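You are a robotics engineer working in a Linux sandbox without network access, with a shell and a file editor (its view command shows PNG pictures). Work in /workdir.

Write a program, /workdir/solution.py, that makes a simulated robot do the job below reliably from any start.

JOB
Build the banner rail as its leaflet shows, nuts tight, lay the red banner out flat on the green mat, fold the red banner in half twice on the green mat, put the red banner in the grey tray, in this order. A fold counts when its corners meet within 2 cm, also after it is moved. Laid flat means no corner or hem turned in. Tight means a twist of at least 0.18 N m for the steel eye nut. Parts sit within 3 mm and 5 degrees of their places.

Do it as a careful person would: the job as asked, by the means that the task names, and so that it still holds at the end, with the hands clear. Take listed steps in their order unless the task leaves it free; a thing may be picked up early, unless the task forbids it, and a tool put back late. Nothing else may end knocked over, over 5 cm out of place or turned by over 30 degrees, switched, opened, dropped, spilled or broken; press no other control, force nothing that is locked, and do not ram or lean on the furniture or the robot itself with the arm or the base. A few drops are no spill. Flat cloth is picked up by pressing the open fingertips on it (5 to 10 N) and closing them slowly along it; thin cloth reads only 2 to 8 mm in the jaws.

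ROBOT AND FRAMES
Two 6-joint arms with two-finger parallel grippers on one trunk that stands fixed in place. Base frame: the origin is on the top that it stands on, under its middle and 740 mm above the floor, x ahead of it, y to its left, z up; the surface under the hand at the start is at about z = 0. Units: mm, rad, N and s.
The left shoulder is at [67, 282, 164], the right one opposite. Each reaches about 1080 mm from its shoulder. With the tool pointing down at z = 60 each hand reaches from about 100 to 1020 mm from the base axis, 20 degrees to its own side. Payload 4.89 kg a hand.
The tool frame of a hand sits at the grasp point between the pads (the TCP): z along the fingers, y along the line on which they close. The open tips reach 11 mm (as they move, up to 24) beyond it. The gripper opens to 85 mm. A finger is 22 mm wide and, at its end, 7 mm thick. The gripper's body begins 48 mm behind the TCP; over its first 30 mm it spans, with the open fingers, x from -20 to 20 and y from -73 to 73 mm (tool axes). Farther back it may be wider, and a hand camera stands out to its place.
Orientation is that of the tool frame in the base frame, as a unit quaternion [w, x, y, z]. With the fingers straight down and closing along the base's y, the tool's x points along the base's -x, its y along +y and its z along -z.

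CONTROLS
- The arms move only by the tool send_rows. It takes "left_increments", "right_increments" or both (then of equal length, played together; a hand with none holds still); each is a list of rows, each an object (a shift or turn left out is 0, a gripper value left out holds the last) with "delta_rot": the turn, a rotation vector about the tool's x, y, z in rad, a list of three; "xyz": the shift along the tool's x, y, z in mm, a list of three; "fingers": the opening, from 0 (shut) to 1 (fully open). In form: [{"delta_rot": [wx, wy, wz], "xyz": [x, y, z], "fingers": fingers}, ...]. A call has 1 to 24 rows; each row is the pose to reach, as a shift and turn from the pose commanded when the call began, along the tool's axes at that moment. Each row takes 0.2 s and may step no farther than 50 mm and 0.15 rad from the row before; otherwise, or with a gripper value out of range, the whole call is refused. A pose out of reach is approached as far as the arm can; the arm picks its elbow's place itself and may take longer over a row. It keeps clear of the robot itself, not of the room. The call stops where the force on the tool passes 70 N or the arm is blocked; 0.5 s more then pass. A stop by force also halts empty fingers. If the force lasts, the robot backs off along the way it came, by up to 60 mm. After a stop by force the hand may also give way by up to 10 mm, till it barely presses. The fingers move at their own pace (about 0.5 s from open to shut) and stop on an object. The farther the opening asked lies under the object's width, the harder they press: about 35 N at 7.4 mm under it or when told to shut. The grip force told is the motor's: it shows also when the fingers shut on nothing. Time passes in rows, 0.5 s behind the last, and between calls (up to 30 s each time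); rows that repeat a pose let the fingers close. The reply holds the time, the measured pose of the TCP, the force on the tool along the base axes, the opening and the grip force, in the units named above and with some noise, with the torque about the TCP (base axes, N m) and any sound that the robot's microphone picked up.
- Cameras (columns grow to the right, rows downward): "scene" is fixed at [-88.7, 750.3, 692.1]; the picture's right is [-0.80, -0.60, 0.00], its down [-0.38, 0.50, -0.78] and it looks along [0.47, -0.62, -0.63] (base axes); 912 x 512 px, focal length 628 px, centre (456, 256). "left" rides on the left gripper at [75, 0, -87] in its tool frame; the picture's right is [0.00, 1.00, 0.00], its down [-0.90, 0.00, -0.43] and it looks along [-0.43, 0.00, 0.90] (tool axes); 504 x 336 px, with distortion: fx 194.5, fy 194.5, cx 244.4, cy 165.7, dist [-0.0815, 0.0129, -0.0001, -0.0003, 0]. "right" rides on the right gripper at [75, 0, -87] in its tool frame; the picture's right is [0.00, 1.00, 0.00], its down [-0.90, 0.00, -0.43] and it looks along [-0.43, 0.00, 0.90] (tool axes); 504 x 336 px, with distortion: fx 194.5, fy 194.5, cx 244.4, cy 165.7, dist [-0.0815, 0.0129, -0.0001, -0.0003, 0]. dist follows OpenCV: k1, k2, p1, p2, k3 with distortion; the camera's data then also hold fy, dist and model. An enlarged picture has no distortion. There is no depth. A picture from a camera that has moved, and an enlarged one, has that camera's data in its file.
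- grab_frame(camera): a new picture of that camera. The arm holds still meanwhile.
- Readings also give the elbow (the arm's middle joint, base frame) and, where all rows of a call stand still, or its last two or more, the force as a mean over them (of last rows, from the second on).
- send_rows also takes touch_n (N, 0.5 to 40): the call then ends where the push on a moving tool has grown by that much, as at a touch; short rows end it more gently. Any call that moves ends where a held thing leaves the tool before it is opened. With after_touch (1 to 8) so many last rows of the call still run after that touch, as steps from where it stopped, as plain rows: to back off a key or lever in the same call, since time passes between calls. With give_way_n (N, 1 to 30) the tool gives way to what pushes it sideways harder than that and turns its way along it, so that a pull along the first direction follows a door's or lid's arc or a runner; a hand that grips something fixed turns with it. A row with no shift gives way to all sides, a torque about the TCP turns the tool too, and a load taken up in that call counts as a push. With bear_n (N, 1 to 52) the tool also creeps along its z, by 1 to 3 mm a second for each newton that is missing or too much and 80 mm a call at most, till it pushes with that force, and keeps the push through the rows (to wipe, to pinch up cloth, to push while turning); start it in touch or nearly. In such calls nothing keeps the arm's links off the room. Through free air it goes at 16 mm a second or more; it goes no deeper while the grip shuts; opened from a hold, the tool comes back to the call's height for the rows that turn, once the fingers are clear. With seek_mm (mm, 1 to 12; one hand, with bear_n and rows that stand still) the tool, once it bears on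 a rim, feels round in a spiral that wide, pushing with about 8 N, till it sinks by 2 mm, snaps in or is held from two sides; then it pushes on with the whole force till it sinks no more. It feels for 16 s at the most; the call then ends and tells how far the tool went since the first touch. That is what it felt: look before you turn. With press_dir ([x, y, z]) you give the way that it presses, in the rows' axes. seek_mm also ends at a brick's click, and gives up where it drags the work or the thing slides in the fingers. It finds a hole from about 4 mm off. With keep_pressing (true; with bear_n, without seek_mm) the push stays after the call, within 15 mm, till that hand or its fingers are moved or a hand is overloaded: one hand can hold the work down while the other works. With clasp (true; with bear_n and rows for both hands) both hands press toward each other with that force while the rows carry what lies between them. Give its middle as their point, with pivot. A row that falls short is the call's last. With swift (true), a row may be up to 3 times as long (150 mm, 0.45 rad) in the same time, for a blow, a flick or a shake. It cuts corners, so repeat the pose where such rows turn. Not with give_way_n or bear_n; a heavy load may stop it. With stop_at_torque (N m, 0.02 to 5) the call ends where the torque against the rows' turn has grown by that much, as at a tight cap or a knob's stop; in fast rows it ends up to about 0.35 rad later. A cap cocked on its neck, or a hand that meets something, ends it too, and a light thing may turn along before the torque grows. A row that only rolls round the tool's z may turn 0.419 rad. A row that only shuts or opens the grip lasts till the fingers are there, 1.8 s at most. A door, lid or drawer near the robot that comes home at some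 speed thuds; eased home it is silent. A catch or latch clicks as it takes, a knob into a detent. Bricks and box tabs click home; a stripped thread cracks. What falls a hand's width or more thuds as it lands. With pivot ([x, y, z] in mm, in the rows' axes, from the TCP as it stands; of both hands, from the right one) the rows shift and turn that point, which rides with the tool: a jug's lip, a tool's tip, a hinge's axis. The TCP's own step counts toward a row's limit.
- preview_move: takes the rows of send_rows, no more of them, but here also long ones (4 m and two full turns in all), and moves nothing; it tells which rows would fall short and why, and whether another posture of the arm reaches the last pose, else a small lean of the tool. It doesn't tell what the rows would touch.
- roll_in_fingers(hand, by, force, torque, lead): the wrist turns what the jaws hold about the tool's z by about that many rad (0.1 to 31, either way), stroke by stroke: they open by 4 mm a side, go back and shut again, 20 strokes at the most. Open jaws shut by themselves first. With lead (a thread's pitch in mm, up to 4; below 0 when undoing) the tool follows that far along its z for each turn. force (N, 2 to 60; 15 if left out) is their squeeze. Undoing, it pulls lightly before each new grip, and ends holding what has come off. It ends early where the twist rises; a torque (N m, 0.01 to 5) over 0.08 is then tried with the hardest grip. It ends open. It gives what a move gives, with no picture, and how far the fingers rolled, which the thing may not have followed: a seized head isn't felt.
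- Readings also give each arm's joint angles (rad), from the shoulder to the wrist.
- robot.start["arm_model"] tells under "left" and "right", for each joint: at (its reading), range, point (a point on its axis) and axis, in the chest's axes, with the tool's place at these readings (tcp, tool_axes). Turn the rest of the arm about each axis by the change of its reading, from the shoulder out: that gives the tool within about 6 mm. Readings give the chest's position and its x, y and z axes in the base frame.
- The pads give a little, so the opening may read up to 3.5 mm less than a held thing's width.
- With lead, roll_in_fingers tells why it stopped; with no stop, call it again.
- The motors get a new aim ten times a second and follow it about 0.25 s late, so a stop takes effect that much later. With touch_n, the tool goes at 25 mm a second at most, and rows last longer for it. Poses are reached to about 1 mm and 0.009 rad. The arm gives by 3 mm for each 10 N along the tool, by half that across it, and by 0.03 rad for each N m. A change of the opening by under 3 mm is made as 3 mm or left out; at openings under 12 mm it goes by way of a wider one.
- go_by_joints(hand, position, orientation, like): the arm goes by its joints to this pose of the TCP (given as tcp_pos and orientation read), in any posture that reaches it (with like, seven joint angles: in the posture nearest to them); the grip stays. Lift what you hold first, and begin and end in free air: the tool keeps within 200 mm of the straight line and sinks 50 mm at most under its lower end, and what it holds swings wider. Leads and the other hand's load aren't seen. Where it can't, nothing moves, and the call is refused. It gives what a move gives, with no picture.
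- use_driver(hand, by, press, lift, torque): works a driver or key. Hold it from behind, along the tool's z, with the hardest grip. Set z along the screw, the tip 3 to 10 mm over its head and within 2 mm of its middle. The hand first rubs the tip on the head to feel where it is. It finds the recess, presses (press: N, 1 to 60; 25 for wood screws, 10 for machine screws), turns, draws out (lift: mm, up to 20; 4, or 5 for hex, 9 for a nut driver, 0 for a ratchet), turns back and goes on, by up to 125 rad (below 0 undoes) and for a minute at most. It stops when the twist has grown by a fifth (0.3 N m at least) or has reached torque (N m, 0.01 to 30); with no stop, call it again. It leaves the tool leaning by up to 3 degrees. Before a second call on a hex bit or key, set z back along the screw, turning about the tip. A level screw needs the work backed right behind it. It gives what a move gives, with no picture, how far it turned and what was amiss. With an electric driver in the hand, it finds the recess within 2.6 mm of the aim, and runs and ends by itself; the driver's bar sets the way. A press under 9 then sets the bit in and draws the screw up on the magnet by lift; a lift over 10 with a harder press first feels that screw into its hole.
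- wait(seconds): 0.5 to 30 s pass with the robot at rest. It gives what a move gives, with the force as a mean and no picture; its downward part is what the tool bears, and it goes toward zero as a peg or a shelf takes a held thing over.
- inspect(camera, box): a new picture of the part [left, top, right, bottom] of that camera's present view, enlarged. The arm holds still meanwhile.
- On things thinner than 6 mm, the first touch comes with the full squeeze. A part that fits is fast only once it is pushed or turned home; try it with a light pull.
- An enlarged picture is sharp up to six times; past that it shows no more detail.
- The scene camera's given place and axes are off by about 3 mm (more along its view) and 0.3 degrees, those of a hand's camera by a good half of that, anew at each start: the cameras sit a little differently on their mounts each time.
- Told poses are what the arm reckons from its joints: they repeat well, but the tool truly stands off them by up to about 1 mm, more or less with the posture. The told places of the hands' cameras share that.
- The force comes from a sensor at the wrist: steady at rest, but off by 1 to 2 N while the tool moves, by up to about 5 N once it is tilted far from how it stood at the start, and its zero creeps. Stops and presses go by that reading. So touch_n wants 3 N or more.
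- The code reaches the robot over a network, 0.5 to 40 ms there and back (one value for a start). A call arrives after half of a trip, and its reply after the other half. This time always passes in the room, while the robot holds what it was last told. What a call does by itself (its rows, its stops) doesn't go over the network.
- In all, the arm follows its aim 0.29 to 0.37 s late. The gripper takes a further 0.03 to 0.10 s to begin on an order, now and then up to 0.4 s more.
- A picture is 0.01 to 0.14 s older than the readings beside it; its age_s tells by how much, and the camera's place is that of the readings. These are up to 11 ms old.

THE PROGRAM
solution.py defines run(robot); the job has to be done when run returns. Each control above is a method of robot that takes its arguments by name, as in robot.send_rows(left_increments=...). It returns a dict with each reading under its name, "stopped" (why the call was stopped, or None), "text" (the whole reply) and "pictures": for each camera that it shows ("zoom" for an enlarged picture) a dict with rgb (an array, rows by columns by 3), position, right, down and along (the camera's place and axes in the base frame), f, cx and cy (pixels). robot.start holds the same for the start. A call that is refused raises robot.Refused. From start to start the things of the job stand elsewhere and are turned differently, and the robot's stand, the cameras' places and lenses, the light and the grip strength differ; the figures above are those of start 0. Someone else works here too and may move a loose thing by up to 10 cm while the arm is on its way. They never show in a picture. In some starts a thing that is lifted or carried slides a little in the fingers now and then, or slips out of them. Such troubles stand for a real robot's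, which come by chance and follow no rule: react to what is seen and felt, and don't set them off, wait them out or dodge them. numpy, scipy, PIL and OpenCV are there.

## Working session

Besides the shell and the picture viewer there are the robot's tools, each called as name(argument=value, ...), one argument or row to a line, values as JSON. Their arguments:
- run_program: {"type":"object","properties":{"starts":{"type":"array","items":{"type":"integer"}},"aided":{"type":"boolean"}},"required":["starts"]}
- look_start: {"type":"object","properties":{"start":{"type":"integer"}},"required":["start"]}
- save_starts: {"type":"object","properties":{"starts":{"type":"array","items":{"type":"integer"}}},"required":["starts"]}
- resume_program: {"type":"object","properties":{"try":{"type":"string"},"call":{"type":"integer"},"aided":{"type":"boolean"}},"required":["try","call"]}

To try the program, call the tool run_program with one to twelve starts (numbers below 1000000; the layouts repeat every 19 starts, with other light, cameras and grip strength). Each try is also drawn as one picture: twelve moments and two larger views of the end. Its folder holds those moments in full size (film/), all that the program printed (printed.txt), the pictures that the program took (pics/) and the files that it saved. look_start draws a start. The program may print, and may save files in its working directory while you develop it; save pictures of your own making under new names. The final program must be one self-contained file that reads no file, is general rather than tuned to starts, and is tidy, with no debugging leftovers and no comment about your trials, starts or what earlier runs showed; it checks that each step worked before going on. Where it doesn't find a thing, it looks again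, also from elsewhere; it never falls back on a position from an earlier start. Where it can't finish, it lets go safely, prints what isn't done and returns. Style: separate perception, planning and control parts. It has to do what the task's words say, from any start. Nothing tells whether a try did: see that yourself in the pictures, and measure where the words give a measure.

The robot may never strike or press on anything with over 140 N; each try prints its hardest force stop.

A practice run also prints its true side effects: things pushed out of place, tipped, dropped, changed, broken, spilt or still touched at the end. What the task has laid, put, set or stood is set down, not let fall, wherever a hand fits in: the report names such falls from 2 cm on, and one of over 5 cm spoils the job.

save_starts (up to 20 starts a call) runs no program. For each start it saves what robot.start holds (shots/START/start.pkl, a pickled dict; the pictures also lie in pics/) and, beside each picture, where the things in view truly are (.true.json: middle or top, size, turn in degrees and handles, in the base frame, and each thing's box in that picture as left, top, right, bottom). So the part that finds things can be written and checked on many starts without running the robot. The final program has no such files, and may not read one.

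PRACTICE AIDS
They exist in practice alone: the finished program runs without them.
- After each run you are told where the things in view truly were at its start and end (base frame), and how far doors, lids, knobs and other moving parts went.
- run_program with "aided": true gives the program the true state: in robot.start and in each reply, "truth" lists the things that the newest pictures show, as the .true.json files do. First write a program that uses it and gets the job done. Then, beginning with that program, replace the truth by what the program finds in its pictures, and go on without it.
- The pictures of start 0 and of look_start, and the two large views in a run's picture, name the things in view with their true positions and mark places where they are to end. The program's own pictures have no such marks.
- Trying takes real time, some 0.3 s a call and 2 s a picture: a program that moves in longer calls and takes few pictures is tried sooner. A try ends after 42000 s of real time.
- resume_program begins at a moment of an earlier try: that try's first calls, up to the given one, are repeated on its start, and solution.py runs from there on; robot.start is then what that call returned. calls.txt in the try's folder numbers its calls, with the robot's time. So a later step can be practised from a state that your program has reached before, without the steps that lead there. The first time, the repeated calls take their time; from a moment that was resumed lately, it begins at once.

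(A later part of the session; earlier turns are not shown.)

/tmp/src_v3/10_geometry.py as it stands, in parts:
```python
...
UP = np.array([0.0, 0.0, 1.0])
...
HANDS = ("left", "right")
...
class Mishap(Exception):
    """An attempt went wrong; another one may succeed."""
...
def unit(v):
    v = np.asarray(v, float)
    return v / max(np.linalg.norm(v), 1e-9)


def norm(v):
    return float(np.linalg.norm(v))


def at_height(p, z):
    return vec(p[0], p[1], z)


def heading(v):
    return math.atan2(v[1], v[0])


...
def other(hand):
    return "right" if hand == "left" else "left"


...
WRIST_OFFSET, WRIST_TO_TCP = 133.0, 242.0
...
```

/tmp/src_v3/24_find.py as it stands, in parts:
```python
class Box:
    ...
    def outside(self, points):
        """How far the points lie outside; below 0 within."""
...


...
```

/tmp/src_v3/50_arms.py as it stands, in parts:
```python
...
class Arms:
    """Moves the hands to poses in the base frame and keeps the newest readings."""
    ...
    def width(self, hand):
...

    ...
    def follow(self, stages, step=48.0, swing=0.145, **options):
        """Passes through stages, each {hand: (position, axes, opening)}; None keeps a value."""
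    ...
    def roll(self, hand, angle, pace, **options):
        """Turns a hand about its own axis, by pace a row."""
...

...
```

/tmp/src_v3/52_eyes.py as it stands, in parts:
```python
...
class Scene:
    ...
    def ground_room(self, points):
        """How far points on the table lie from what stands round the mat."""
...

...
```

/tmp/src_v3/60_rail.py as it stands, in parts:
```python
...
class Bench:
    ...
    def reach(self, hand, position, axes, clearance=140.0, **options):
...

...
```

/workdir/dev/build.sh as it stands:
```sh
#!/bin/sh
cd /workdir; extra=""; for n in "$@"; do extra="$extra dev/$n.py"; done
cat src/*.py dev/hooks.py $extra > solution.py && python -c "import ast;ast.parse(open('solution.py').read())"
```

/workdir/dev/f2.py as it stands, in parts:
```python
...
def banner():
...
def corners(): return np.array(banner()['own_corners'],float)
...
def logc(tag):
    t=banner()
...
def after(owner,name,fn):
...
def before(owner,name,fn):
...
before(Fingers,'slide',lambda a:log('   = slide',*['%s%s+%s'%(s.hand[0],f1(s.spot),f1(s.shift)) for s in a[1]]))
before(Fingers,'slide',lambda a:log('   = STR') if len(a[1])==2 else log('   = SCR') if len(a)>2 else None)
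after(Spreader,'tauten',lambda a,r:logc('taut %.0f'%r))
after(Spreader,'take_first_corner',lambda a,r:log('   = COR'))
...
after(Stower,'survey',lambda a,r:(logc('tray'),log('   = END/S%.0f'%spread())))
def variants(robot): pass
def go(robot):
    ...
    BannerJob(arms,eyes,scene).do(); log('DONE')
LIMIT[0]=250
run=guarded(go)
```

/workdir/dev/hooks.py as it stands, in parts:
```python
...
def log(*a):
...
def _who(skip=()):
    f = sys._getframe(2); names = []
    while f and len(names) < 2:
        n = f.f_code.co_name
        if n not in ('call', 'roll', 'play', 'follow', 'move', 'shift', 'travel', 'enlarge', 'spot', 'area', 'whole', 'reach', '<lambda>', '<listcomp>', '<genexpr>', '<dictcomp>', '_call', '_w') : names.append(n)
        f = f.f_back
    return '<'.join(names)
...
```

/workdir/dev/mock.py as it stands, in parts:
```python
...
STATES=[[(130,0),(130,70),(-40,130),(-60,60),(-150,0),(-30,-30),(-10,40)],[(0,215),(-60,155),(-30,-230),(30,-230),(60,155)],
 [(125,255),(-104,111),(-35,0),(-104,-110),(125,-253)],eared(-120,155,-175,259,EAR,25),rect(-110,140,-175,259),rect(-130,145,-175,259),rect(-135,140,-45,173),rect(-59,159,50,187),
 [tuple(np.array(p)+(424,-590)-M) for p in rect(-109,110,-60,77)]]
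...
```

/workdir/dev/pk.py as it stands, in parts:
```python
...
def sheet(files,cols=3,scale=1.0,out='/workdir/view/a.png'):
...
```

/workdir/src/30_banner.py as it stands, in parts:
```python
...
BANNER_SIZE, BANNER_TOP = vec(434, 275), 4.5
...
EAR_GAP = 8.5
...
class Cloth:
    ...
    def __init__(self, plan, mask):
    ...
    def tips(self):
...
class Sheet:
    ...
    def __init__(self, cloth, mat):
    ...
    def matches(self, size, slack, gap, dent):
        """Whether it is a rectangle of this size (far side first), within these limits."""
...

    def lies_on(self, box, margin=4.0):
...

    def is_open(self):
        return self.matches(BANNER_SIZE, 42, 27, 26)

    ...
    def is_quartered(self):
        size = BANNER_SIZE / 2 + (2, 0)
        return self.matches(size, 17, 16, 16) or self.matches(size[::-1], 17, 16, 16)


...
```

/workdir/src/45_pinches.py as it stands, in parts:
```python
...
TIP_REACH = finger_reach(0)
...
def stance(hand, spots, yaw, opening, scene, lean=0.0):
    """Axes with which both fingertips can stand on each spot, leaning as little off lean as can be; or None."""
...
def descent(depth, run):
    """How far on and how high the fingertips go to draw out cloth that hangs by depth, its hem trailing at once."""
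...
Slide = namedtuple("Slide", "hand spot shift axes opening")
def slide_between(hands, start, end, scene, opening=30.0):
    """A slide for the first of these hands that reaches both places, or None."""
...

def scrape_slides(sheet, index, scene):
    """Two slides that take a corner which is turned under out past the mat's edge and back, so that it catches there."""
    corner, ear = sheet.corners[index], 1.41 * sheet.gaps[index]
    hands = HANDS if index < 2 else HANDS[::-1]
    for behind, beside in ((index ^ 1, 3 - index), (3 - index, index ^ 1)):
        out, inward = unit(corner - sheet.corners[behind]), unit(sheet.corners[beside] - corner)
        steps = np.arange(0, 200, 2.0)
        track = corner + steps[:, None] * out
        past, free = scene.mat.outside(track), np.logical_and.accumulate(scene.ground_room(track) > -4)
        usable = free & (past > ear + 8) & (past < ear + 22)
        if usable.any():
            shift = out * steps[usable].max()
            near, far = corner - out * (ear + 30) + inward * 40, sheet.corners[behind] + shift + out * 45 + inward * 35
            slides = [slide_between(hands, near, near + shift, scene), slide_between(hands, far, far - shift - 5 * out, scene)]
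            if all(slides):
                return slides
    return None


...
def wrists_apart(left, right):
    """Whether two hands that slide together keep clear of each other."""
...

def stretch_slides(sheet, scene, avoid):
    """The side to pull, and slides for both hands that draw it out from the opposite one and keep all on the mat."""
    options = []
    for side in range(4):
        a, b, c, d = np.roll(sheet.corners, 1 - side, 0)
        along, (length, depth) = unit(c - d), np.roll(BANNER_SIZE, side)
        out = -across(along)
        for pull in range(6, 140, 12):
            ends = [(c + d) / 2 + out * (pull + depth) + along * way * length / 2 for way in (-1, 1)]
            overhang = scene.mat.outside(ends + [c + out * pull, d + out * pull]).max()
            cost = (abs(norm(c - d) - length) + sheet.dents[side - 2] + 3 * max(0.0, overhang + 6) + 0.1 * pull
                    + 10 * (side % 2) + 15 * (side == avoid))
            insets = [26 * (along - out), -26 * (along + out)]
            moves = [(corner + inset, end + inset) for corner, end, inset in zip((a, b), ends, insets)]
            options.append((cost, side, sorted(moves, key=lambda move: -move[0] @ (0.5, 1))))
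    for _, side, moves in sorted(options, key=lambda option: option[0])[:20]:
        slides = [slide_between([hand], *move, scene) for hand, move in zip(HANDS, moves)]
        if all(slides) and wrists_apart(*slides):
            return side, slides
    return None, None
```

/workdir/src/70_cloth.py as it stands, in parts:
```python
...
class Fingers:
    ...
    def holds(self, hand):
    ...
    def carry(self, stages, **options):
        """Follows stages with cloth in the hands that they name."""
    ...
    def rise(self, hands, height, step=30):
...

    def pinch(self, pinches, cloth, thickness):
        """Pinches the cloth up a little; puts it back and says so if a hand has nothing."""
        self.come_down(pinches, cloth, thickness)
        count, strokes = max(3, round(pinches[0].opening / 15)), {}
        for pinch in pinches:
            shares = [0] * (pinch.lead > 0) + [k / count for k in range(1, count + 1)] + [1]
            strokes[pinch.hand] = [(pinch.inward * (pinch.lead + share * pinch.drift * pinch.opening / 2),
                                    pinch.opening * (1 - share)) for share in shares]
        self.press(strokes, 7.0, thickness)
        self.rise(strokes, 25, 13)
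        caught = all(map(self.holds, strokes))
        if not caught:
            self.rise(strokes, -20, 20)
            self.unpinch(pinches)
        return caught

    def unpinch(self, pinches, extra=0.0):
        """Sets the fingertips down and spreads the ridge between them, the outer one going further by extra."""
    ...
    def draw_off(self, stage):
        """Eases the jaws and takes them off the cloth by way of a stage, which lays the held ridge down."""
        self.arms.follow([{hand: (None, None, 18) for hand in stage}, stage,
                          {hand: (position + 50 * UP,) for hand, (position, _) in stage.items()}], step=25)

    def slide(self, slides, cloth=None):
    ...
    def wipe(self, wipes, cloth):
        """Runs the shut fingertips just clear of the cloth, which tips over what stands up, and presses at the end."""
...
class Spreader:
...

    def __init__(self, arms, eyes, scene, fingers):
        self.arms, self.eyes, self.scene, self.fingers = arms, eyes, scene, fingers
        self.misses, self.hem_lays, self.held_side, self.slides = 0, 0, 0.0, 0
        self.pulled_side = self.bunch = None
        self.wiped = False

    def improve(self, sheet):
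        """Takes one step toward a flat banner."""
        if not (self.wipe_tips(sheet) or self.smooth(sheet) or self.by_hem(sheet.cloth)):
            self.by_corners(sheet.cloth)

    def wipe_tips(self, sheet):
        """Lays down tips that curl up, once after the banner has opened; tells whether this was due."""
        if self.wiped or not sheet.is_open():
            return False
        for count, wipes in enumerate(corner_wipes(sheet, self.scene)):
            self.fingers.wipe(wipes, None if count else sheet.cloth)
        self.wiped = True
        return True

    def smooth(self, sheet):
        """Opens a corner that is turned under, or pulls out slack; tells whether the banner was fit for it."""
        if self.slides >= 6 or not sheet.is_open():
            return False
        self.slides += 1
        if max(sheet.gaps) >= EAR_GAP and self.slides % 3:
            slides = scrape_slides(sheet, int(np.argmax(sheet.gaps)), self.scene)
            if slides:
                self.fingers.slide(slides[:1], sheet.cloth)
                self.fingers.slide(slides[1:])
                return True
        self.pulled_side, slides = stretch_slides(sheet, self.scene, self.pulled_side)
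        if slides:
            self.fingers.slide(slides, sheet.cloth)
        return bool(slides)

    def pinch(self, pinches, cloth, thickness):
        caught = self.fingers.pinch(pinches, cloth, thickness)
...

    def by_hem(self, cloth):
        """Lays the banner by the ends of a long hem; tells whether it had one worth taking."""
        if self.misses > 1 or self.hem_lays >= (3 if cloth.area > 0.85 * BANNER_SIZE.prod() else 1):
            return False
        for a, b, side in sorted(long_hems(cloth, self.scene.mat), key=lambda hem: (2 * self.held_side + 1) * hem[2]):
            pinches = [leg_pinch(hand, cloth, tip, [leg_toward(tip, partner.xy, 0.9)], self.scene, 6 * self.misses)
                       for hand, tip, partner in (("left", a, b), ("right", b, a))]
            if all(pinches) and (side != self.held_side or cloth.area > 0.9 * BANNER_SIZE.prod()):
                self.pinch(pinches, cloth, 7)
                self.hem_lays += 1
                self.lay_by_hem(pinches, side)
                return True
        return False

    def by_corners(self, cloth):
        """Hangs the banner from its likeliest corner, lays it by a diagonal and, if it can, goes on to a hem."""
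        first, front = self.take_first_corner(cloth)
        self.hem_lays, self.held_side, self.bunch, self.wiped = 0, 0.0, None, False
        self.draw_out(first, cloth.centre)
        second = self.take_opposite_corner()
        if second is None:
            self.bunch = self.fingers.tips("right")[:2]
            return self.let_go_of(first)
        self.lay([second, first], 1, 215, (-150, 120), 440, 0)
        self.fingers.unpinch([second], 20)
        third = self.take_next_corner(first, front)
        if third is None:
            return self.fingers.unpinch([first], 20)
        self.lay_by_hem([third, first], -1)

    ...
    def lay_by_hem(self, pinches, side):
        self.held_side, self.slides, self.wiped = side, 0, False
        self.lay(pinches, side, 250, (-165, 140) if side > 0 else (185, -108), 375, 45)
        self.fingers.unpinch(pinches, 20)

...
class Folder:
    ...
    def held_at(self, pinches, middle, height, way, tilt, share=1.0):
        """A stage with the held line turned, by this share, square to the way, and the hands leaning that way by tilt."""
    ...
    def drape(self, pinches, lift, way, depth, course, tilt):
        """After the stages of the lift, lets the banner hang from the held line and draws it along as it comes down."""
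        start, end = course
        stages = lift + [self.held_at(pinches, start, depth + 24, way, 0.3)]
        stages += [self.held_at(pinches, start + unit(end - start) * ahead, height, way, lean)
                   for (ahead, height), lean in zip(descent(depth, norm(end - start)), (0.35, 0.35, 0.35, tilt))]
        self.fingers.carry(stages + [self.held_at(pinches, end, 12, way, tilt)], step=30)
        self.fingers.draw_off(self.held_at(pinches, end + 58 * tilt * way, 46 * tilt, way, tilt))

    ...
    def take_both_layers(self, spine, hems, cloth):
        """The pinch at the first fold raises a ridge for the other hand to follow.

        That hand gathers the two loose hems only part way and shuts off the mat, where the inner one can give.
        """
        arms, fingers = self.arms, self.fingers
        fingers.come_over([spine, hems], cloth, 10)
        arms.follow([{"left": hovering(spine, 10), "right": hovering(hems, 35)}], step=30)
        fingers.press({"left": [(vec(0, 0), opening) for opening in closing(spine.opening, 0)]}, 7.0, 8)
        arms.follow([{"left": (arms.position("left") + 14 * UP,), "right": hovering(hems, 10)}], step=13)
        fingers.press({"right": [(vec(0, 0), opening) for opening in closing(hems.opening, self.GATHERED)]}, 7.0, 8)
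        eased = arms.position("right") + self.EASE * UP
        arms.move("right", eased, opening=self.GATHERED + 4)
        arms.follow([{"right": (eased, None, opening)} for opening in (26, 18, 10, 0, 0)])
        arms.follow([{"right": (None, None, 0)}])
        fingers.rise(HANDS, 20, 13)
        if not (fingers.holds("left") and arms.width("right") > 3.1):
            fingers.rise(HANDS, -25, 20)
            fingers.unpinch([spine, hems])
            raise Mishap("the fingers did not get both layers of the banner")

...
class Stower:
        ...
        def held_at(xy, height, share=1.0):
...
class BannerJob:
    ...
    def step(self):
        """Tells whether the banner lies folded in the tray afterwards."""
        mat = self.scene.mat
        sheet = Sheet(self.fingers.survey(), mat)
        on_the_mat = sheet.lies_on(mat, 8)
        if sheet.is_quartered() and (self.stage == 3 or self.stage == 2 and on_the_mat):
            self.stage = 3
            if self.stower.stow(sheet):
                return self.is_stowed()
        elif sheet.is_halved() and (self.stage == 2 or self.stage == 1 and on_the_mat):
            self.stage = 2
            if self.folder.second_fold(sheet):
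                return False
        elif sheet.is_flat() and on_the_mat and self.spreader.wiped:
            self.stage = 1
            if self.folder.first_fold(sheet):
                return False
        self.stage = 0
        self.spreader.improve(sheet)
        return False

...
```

View /workdir/view/a.png

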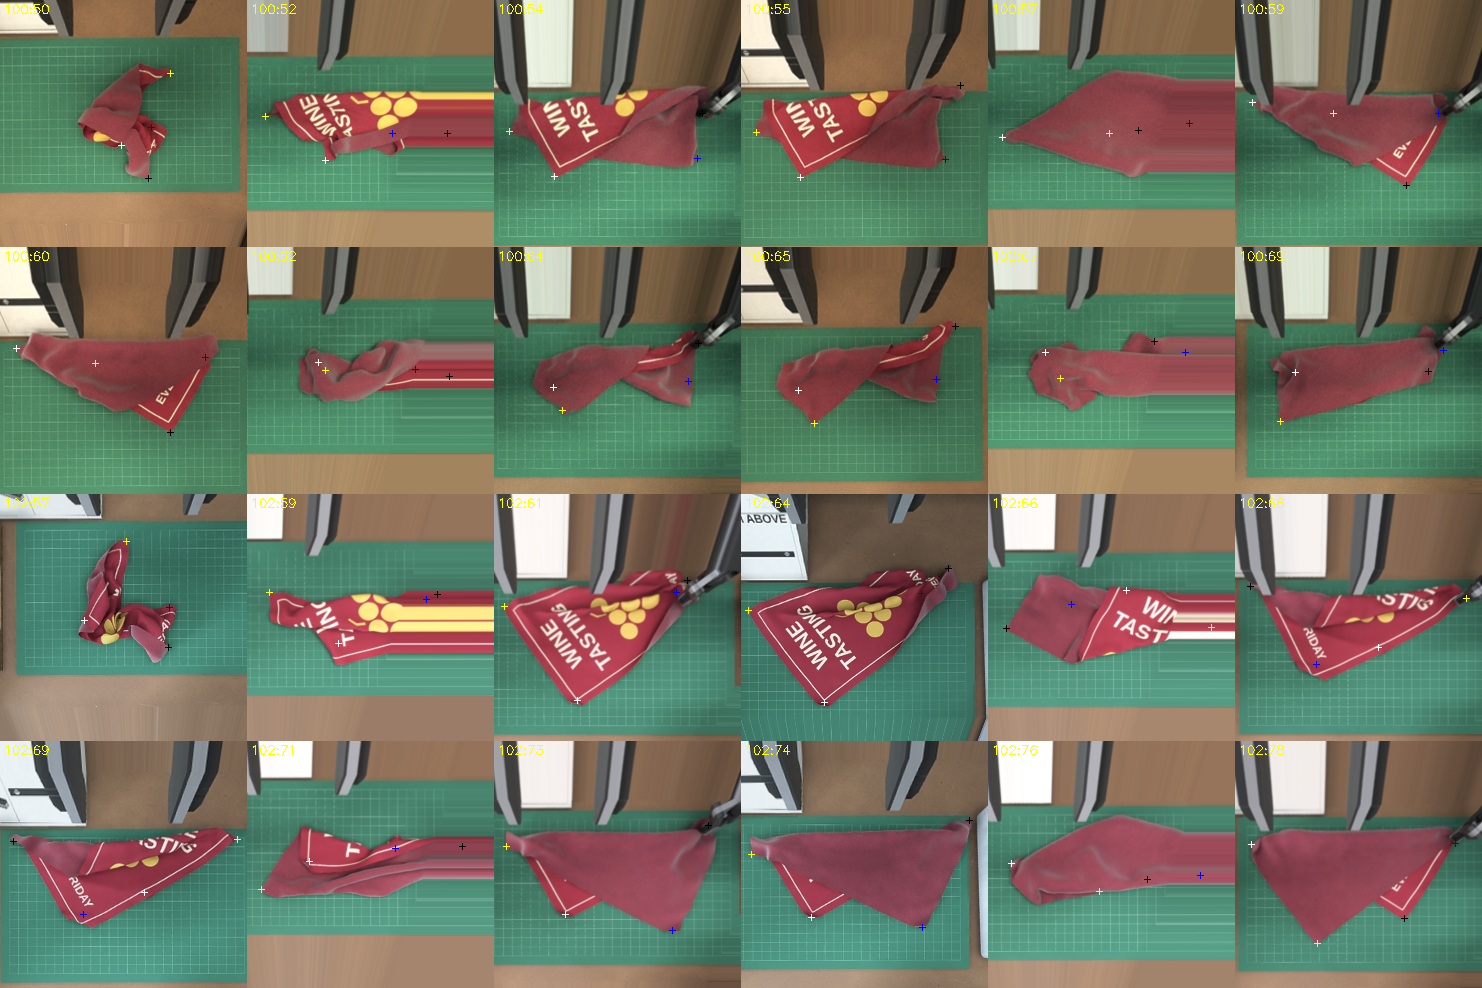

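```bash
cd /workdir && rm -rf /tmp/src_v4 && cp -r src /tmp/src_v4 && python - <<'E'
def sub(path,a,b):
    s=open(path).read(); assert s.count(a)==1,(path,a,s.count(a)); open(path,'w').write(s.replace(a,b))
B,P,C='src/30_banner.py','src/45_pinches.py','src/70_cloth.py'
sub(B,"self.matches(BANNER_SIZE, 42, 27, 26)","self.matches(BANNER_SIZE, 42, 48, 38)")
sub(B,"self.matches(size, 17, 16, 16) or self.matches(size[::-1], 17, 16, 16)","self.matches(size, 22, 16, 36) or self.matches(size[::-1], 22, 16, 36)")
s=open(P).read()
a=s.index("def scrape_slides"); b=s.index("def stretch_slides")
s=s[:a]+'''def wrists_apart(one, another):
    """Whether two hands that slide together keep clear of each other."""
    return all(norm(at_height(one.spot - another.spot + share * (one.shift - another.shift), 0)
                    - (WRIST_TO_TCP + TIP_REACH) * (one.axes[:, 2] - another.axes[:, 2])) > 195 for share in (0, 1))


def edge_slides(hands, spot, shift, edge, scene):
    """Slides that draw the banner straight: one at the spot and, on a long edge, one further along it; or None."""
    if norm(edge) < BANNER_SIZE.mean():
        slide = slide_between(hands, spot, spot + shift, scene)
        return slide and [slide]
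    slide = slide_between(hands[:1], spot, spot + shift, scene)
    for share in (0.83, 0.75, 0.67, 0.6, 0.53):
        partner = slide and slide_between(hands[1:], spot + share * edge, spot + share * edge + shift, scene)
        if partner and wrists_apart(slide, partner):
            return [slide, partner]
    return None


def scrape_slides(sheet, index, scene):
    """Slides that take a corner which is turned under out past the mat's edge, and others that bring it back.

    The turned piece drops behind the edge and catches there.
    """
    corner, ear = sheet.corners[index], 1.41 * sheet.gaps[index]
    hands = HANDS if index < 2 else HANDS[::-1]
    for behind, beside in ((index ^ 1, 3 - index), (3 - index, index ^ 1)):
        out, edge = unit(corner - sheet.corners[behind]), sheet.corners[beside] - corner
        steps = np.arange(0, 200, 2.0)
        track = corner + steps[:, None] * out
        room = np.min([scene.ground_room(track + share * edge) for share in (0, 0.5, 1)], 0)
        past, free = scene.mat.outside(track), np.logical_and.accumulate(room > -4)
        usable = free & (past > ear + 8) & (past < ear + 22)
        if usable.any():
            shift = out * steps[usable].max()
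            moves = [edge_slides(hands, corner - out * (ear + 30) + unit(edge) * 40, shift, edge, scene),
                     edge_slides(hands, sheet.corners[behind] + shift + out * 45 + unit(edge) * 35, -shift - 5 * out, edge, scene)]
            if all(moves):
                return moves
    return None


def corner_wipes(sheet, scene):
    """For each pair of corners, left and right, the wipes out over their tips that are in reach."""
    pairs = []
    for pair in ((0, 3), (1, 2)):
        wipes = []
        for hand, index in zip(HANDS, pair):
            corner, tip = sheet.corners[index], sheet.tips[index]
            out = unit(unit(corner - sheet.corners[index - 1]) + unit(corner - sheet.corners[index - 3]))
            end = (tip.xy if tip.gap and norm(tip.xy - corner) < 14 else corner) + 4 * out
            shift = out * np.clip(3.2 * sheet.gaps[index], 50, 115)
            axes = stance(hand, [end - shift, end], heading(-out), 0.0, scene)
            if axes is not None:
                wipes.append(Slide(hand, end - shift, shift, axes, 0.0))
        pairs.append(wipes)
    return [wipes for wipes in pairs if wipes]


'''+s[b:]
s=s.replace("""            insets = [26 * (along - out), -26 * (along + out)]
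            moves = [(corner + inset, end + inset) for corner, end, inset in zip((a, b), ends, insets)]
""","""            moves = []
            for corner, end, way, gap in zip((a, b), ends, (-1, 1), np.roll(sheet.gaps, 1 - side)):
                inset = -(17 + 0.7 * gap) * (way * along + out)
                moves.append((corner + inset, end + inset + 2 * way * along))
""").replace("slide_between([hand], *move, scene) for","slide_between([hand], *move, scene, 14.0) for")
open(P,'w').write(s)

s=open(C).read()
a=s.index("    def __init__(self, arms, eyes, scene, fingers):\n        self.arms, self.eyes, self.scene, self.fingers = arms, eyes, scene, fingers\n        self.misses"); b=s.index("    def pinch(self, pinches, cloth, thickness):\n        caught = self.fingers")
s=s[:a]+'''    def __init__(self, arms, eyes, scene, fingers):
        self.arms, self.eyes, self.scene, self.fingers = arms, eyes, scene, fingers
        self.misses, self.hem_lays, self.held_side = 0, 0, 0.0
        self.pulled_side = self.bunch = None
        self.tried = []  # what was done to the open banner since it was last laid

    def improve(self, sheet):
        """Takes one step toward a flat banner."""
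        if not (sheet.is_open() and self.smooth(sheet) or self.by_hem(sheet)):
            self.by_corners(sheet.cloth)

    def smooth(self, sheet):
        """Wipes the tips down, then pulls out slack and opens corners by turns; tells whether there is hope in it."""
        tried, index = self.tried, int(np.argmax(sheet.gaps))
        if "wipe" not in tried:
            for count, wipes in enumerate(corner_wipes(sheet, self.scene)):
                self.fingers.wipe(wipes, None if count else sheet.cloth)
            tried.append("wipe")
            return True
        wide = sheet.gaps[index] > 2.4 * EAR_GAP
        if sheet.gaps[index] >= EAR_GAP and sheet.lies_on(self.scene.mat, 8) and tried[-1] in ("stretch", "wipe" * wide):
            moves = scrape_slides(sheet, index, self.scene) if tried.count("scrape") < 2 else None
            if moves:
                tried.append("scrape")
                self.fingers.slide(moves[0], sheet.cloth)
                self.fingers.slide(moves[1])
                return True
            if wide:
                return False
        self.pulled_side, slides = stretch_slides(sheet, self.scene, self.pulled_side)
        if not slides or tried.count("stretch") >= 4:
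            return False
        tried.append("stretch")
        self.fingers.slide(slides, sheet.cloth)
        return True

'''+s[b:]
open(C,'w').write(s)
sub(C,'''    def by_hem(self, cloth):
        """Lays the banner by the ends of a long hem; tells whether it had one worth taking."""
''','''    def by_hem(self, sheet):
        """Lays the banner by the ends of a long hem; tells whether it had one worth taking.

        A banner that lay open already is turned over, which brings what was turned under to the top.
        """
        cloth = sheet.cloth
''')
sub(C,"self.lay_by_hem(pinches, side)\n","self.lay_by_hem(pinches, -side if sheet.is_open() else side)\n")
sub(C,"self.hem_lays, self.held_side, self.bunch, self.wiped = 0, 0.0, None, False","self.hem_lays, self.held_side, self.bunch, self.tried = 0, 0.0, None, []")
sub(C,"self.held_side, self.slides, self.wiped = side, 0, False","self.held_side, self.tried = side, []")
sub(C,"on_the_mat and self.spreader.wiped:","sheet.lies_on(mat, 8) and self.spreader.tried:")
sub(C,"on_the_mat = sheet.lies_on(mat, 8)","on_the_mat = sheet.lies_on(mat, 20)")
sub(C,'''        self.arms.follow([{hand: (None, None, 18) for hand in stage}, stage,
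                          {hand: (position + 50 * UP,) for hand, (position, _) in stage.items()}], step=25)
''','''        halfway = {hand: ((self.arms.aim[hand][0] + position) / 2, axes) for hand, (position, axes) in stage.items()}
        self.arms.follow([{hand: (None, None, 18) for hand in stage}, halfway,
                          {hand: (*pose, 38) for hand, pose in stage.items()}, {},
                          {hand: (position + 50 * UP,) for hand, (position, _) in stage.items()}], step=25)
''')
sub(C,'''        if not (fingers.holds("left") and arms.width("right") > 3.1):
            fingers.rise(HANDS, -25, 20)
            fingers.unpinch([spine, hems])
            raise Mishap("the fingers did not get both layers of the banner")''','''        if not all(map(fingers.holds, HANDS)):
            fingers.rise(HANDS, -25, 20)
            fingers.unpinch([spine, hems])
            raise Mishap("the fingers did not get the banner at both ends")''')
sub(C,'''        stages = lift + [self.held_at(pinches, start, depth + 24, way, 0.3)]
        stages += [self.held_at(pinches, start + unit(end - start) * ahead, height, way, lean)
                   for (ahead, height), lean in zip(descent(depth, norm(end - start)), (0.35, 0.35, 0.35, tilt))]
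''','''        self.fingers.carry(lift + [self.held_at(pinches, start, depth + 24, way, 0.3)], step=30)
        stages = [self.held_at(pinches, start + unit(end - start) * ahead, height, way, lean)
                  for (ahead, height), lean in zip(descent(depth, norm(end - start)), (0.35, 0.35, 0.35, tilt))]
''')
s=open('dev/f2.py').read()
s=s.replace("before(Fingers,'slide',lambda a:log('   = STR') if len(a[1])==2 else log('   = SCR') if len(a)>2 else None)\n","after(Spreader,'smooth',lambda a,r:r and log('   = '+a[0].tried[-1][:3].upper()))\n")
s=s.replace("def variants(robot): pass","""VERB=[0]
_c1=Arms.call
def _call2(self,control,**k):
    r=_c1(self,control,**k)
    if VERB[0] and control=='send_rows': logc('v')
    return r
_call2.__name__='_call'
Arms.call=_call2
for o,n in ((Folder,'first_fold'),(Folder,'second_fold'),(Stower,'stow')):
    before(o,n,lambda a:VERB.__setitem__(0,1))
before(Fingers,'look_over',lambda a:VERB.__setitem__(0,0)); after(Stower,'find_tray',lambda a,r:VERB.__setitem__(0,1))
def variants(robot): pass""")
open('dev/f2.py','w').write(s)
s=open('dev/hooks.py').read(); s=s.replace("'_call', '_w')","'_call', '_call2', '_w')"); open('dev/hooks.py','w').write(s)
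E
grep -n "def stretch_slides" -A28 src/45_pinches.py; sed -i 's/eared(-120,155,-175,259,EAR,25)/eared(-120,155,-175,259,EAR,int(os.environ.get("ES",25)))/' dev/mock.py
dev/build.sh f2; F(){ sed "s/WARN {'near': ([6-9][0-9][^}]*)}|//g; s/WARN {'near': (1[0-9][0-9][^}]*)}|//g; s/  */ /g" | cut -c1-330; }; for e in 0 1 2 3; do echo EAR $e; EAR=$e ES=50 dev/mk.sh 3 | F | grep -v ==; done
```

```text
256:def stretch_slides(sheet, scene, avoid):
257-    """The side to pull, and slides for both hands that draw it out from the opposite one and keep all on the mat."""
258-    options = []
259-    for side in range(4):
260-        a, b, c, d = np.roll(sheet.corners, 1 - side, 0)
261-        along, (length, depth) = unit(c - d), np.roll(BANNER_SIZE, side)
262-        out = -across(along)
263-        for pull in range(6, 140, 12):
264-            ends = [(c + d) / 2 + out * (pull + depth) + along * way * length / 2 for way in (-1, 1)]
265-            overhang = scene.mat.outside(ends + [c + out * pull, d + out * pull]).max()
266-            cost = (abs(norm(c - d) - length) + sheet.dents[side - 2] + 3 * max(0.0, overhang + 6) + 0.1 * pull
267-                    + 10 * (side % 2) + 15 * (side == avoid))
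268-            moves = []
269-            for corner, end, way, gap in zip((a, b), ends, (-1, 1), np.roll(sheet.gaps, 1 - side)):
270-                inset = -(17 + 0.7 * gap) * (way * along + out)
271-                moves.append((corner + inset, end + inset + 2 * way * along))
272-            options.append((cost, side, sorted(moves, key=lambda move: -move[0] @ (0.5, 1))))
273-    for _, side, moves in sorted(options, key=lambda option: option[0])[:20]:
274-        slides = [slide_between([hand], *move, scene, 14.0) for hand, move in zip(HANDS, moves)]
275-        if all(slides) and wrists_apart(*slides):
276-            return side, slides
277-    return None, None
EAR 0
 0.99|WIP| 1.00|SCR| 1.00|FLAT| 0.51|FOLD2| 0.25|STOW|END/S-1|DONE|
 0.99|WIP| 1.00|SCR| 1.00|FLAT| 0.51|FOLD2| WARN {'near': (68, 0, [517, -100, 28, 336, -125, 28]), 'left reach': 0}| 0.25|STOW|END/S-1|DONE|
 0.99|WIP| 1.00|SCR| 1.00|FLAT| 0.51|FOLD2| WARN {'near': (57, 2, [471, -123, 40, 290, -146, 42])}| WARN {'near': (52, 0, [475, -132, 143, 293, -169, 131])}| 0.25|STOW|END/S-1|DONE|
 0.99|WIP| 1.00|SCR| 1.00|FLAT| 0.51|FOLD2| 0.25|STOW|END/S-1|DONE|
EAR 1
 0.99|WIP| 0.99|SCR| 1.00|FLAT| 0.51|FOLD2| 0.25|STOW|END/S-1|DONE|
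 0.99| WIP| 0.99|SCR| 1.00|FLAT| 0.51|FOLD2| WARN {'near': (68, 0, [517, -100, 28, 336, -125, 28]), 'left reach': 0}| 0.25|STOW|END/S-1|DONE|
 0.99|WIP| 0.99|SCR| 1.00|FLAT| 0.51|FOLD2| WARN {'near': (57, 2, [471, -123, 40, 290, -146, 42])}| WARN {'near': (52, 0, [475, -132, 143, 293, -169, 131])}| 0.25|STOW|END/S-1|DONE|
 0.99|WIP| 0.99|SCR| 1.00|FLAT| 0.51|FOLD2| 0.25|STOW|END/S-1|DONE|
EAR 2
 0.99| WIP| 0.99|SCR| 1.00|FLAT| 0.51|FOLD2| 0.25|STOW|END/S-1|DONE|
 0.99| WIP| 0.99|SCR| 1.00|FLAT| 0.51|FOLD2| WARN {'near': (68, 0, [517, -100, 28, 336, -125, 28]), 'left reach': 0}| 0.25|STOW|END/S-1|DONE|
 0.99|WIP| 0.99|HEM-1| 0.91|WIP| 0.91|STR| 1.00|FLAT| 0.51|FOLD2| WARN {'near': (57, 2, [471, -123, 40, 290, -146, 42])}| WARN {'near': (52, 0, [475, -132, 143, 293, -169, 131])}| 0.25|STOW|END/S-1|DONE|
 0.99|WIP| 0.99|SCR| 1.00|FLAT| 0.51|FOLD2| 0.25|STOW|END/S-1|DONE|
EAR 3
 0.99|WIP| 1.00|SCR| 1.00|FLAT| 0.51|FOLD2| 0.25|STOW|END/S-1|DONE|
 0.99|WIP| 1.00|SCR| 1.00|FLAT| 0.51|FOLD2| WARN {'near': (68, 0, [517, -100, 28, 336, -125, 28]), 'left reach': 0}| 0.25|STOW|END/S-1|DONE|
 0.99|WIP| 1.00|SCR| 1.00|FLAT| 0.51|FOLD2| WARN {'near': (57, 2, [471, -123, 40, 290, -146, 42])}| WARN {'near': (52, 0, [475, -132, 143, 293, -169, 131])}| 0.25|STOW|END/S-1|DONE|
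 0.99|WIP| 1.00|SCR| 1.00|FLAT| 0.51|FOLD2| 0.25|STOW|END/S-1|DONE|
```

```bash
cd /workdir && for e in 0 3 1; do EAR=$e ES=50 python dev/mock.py 372 -100 3; grep -E "sheet|slide |= [A-Z]{3}" /tmp/mock/log.txt | head -9 | cut -c1-170; done
```

```text
   = STEP survey area 0.99
   = sheet sides (433.5,274.5,433.5,274.5) gaps (35.0,1.2,1.7,2.1) dents (17.0,16.9,1.5,1.0) skew 0 (526.0,158.5) (251.5,158.5) (251.5,-275.0) (526.0,-275.0)
   = WIP
   = STEP survey area 1.00
   = sheet sides (433.5,274.5,433.5,274.5) gaps (35.0,1.6,2.3,1.4) dents (16.6,17.3,0.0,0.6) skew 0 (526.0,158.5) (251.5,158.5) (251.5,-275.0) (526.0,-275.0)
   = slide l(446.6,118.5)+(88.0,0.0) r(446.6,-241.3)+(88.0,0.0)
20 20.5 come_down<slide  l(446.6,118.5,32.0) F(0.0,0.0,0.0) T0.00 j0.00 w30.0 r(446.6,-241.3,32.0) F(0.0,0.0,0.0) T0.00 j0.00 w30.0 
21 23.6 press<slide bear_n=8 l(534.6,118.5,27.0) F(0.0,0.0,0.0) T0.00 j0.00 w30.0 r(534.6,-241.3,27.0) F(0.0,0.0,0.0) T0.00 j0.00 w30.0 
22 24.5 rise<slide  l(534.6,118.5,67.0) F(0.0,0.0,0.0) T0.00 j0.00 w30.0 r(534.6,-241.3,67.0) F(0.0,0.0,0.0) T0.00 j0.00 w30.0 
   = STEP survey area 0.99
   = sheet sides (433.5,274.5,433.5,274.5) gaps (1.7,1.2,1.6,35.0) dents (16.9,0.0,1.5,17.1) skew 0 (526.0,158.5) (251.5,158.5) (251.5,-275.0) (526.0,-275.0)
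   = WIP
   = STEP survey area 1.00
   = sheet sides (433.5,274.5,433.5,274.5) gaps (1.9,1.5,2.4,35.0) dents (17.0,0.0,0.0,16.9) skew 0 (526.0,158.5) (251.5,158.5) (251.5,-275.0) (526.0,-275.0)
   = slide r(446.6,-235.0)+(88.0,0.0) l(446.6,124.8)+(88.0,0.0)
20 20.5 come_down<slide  l(446.6,124.8,32.0) F(0.0,0.0,0.0) T0.00 j0.00 w30.0 r(446.6,-235.0,32.0) F(0.0,0.0,0.0) T0.00 j0.00 w30.0 
21 23.6 press<slide bear_n=8 l(534.6,124.8,27.0) F(0.0,0.0,0.0) T0.00 j0.00 w30.0 r(534.6,-235.0,27.0) F(0.0,0.0,0.0) T0.00 j0.00 w30.0 
22 24.5 rise<slide  l(534.6,124.8,67.0) F(0.0,0.0,0.0) T0.00 j0.00 w30.0 r(534.6,-235.0,67.0) F(0.0,0.0,0.0) T0.00 j0.00 w30.0 
   = STEP survey area 0.99
   = sheet sides (433.5,274.8,433.5,273.4) gaps (1.8,36.3,1.8,2.1) dents (0.0,18.9,19.0,1.0) skew 1 (526.0,158.5) (251.2,158.5) (252.6,-275.0) (526.0,-275.0)
   = WIP
   = STEP survey area 0.99
   = sheet sides (433.5,274.5,433.5,274.5) gaps (1.6,36.1,2.5,1.4) dents (0.0,18.4,18.4,0.6) skew 0 (526.0,158.5) (251.5,158.5) (251.5,-275.0) (526.0,-275.0)
   = slide l(332.3,118.5)+(-120.0,-0.0) r(332.3,-241.3)+(-120.0,-0.0)
20 20.5 come_down<slide  l(332.3,118.5,32.0) F(0.0,0.0,0.0) T0.00 j0.00 w30.0 r(339.9,-241.3,34.0) F(0.0,0.0,0.0) T0.00 j0.00 w30.0 
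21 24.2 press<slide bear_n=8 l(212.3,118.5,27.0) F(0.0,0.0,0.0) T0.00 j0.00 w30.0 r(218.0,-241.3,26.3) F(0.0,0.0,0.0) T0.00 j0.00 w30.0 
22 25.1 rise<slide  l(212.3,118.5,67.0) F(0.0,0.0,0.0) T0.00 j0.00 w30.0 r(218.0,-241.2,66.3) F(0.0,0.0,0.0) T0.00 j0.00 w30.0 
```

```bash
cd /workdir && sed -i 's/^LIMIT\[0\]=250/LIMIT[0]=215/' dev/f2.py && dev/build.sh f2
```

```text
(no output)
```

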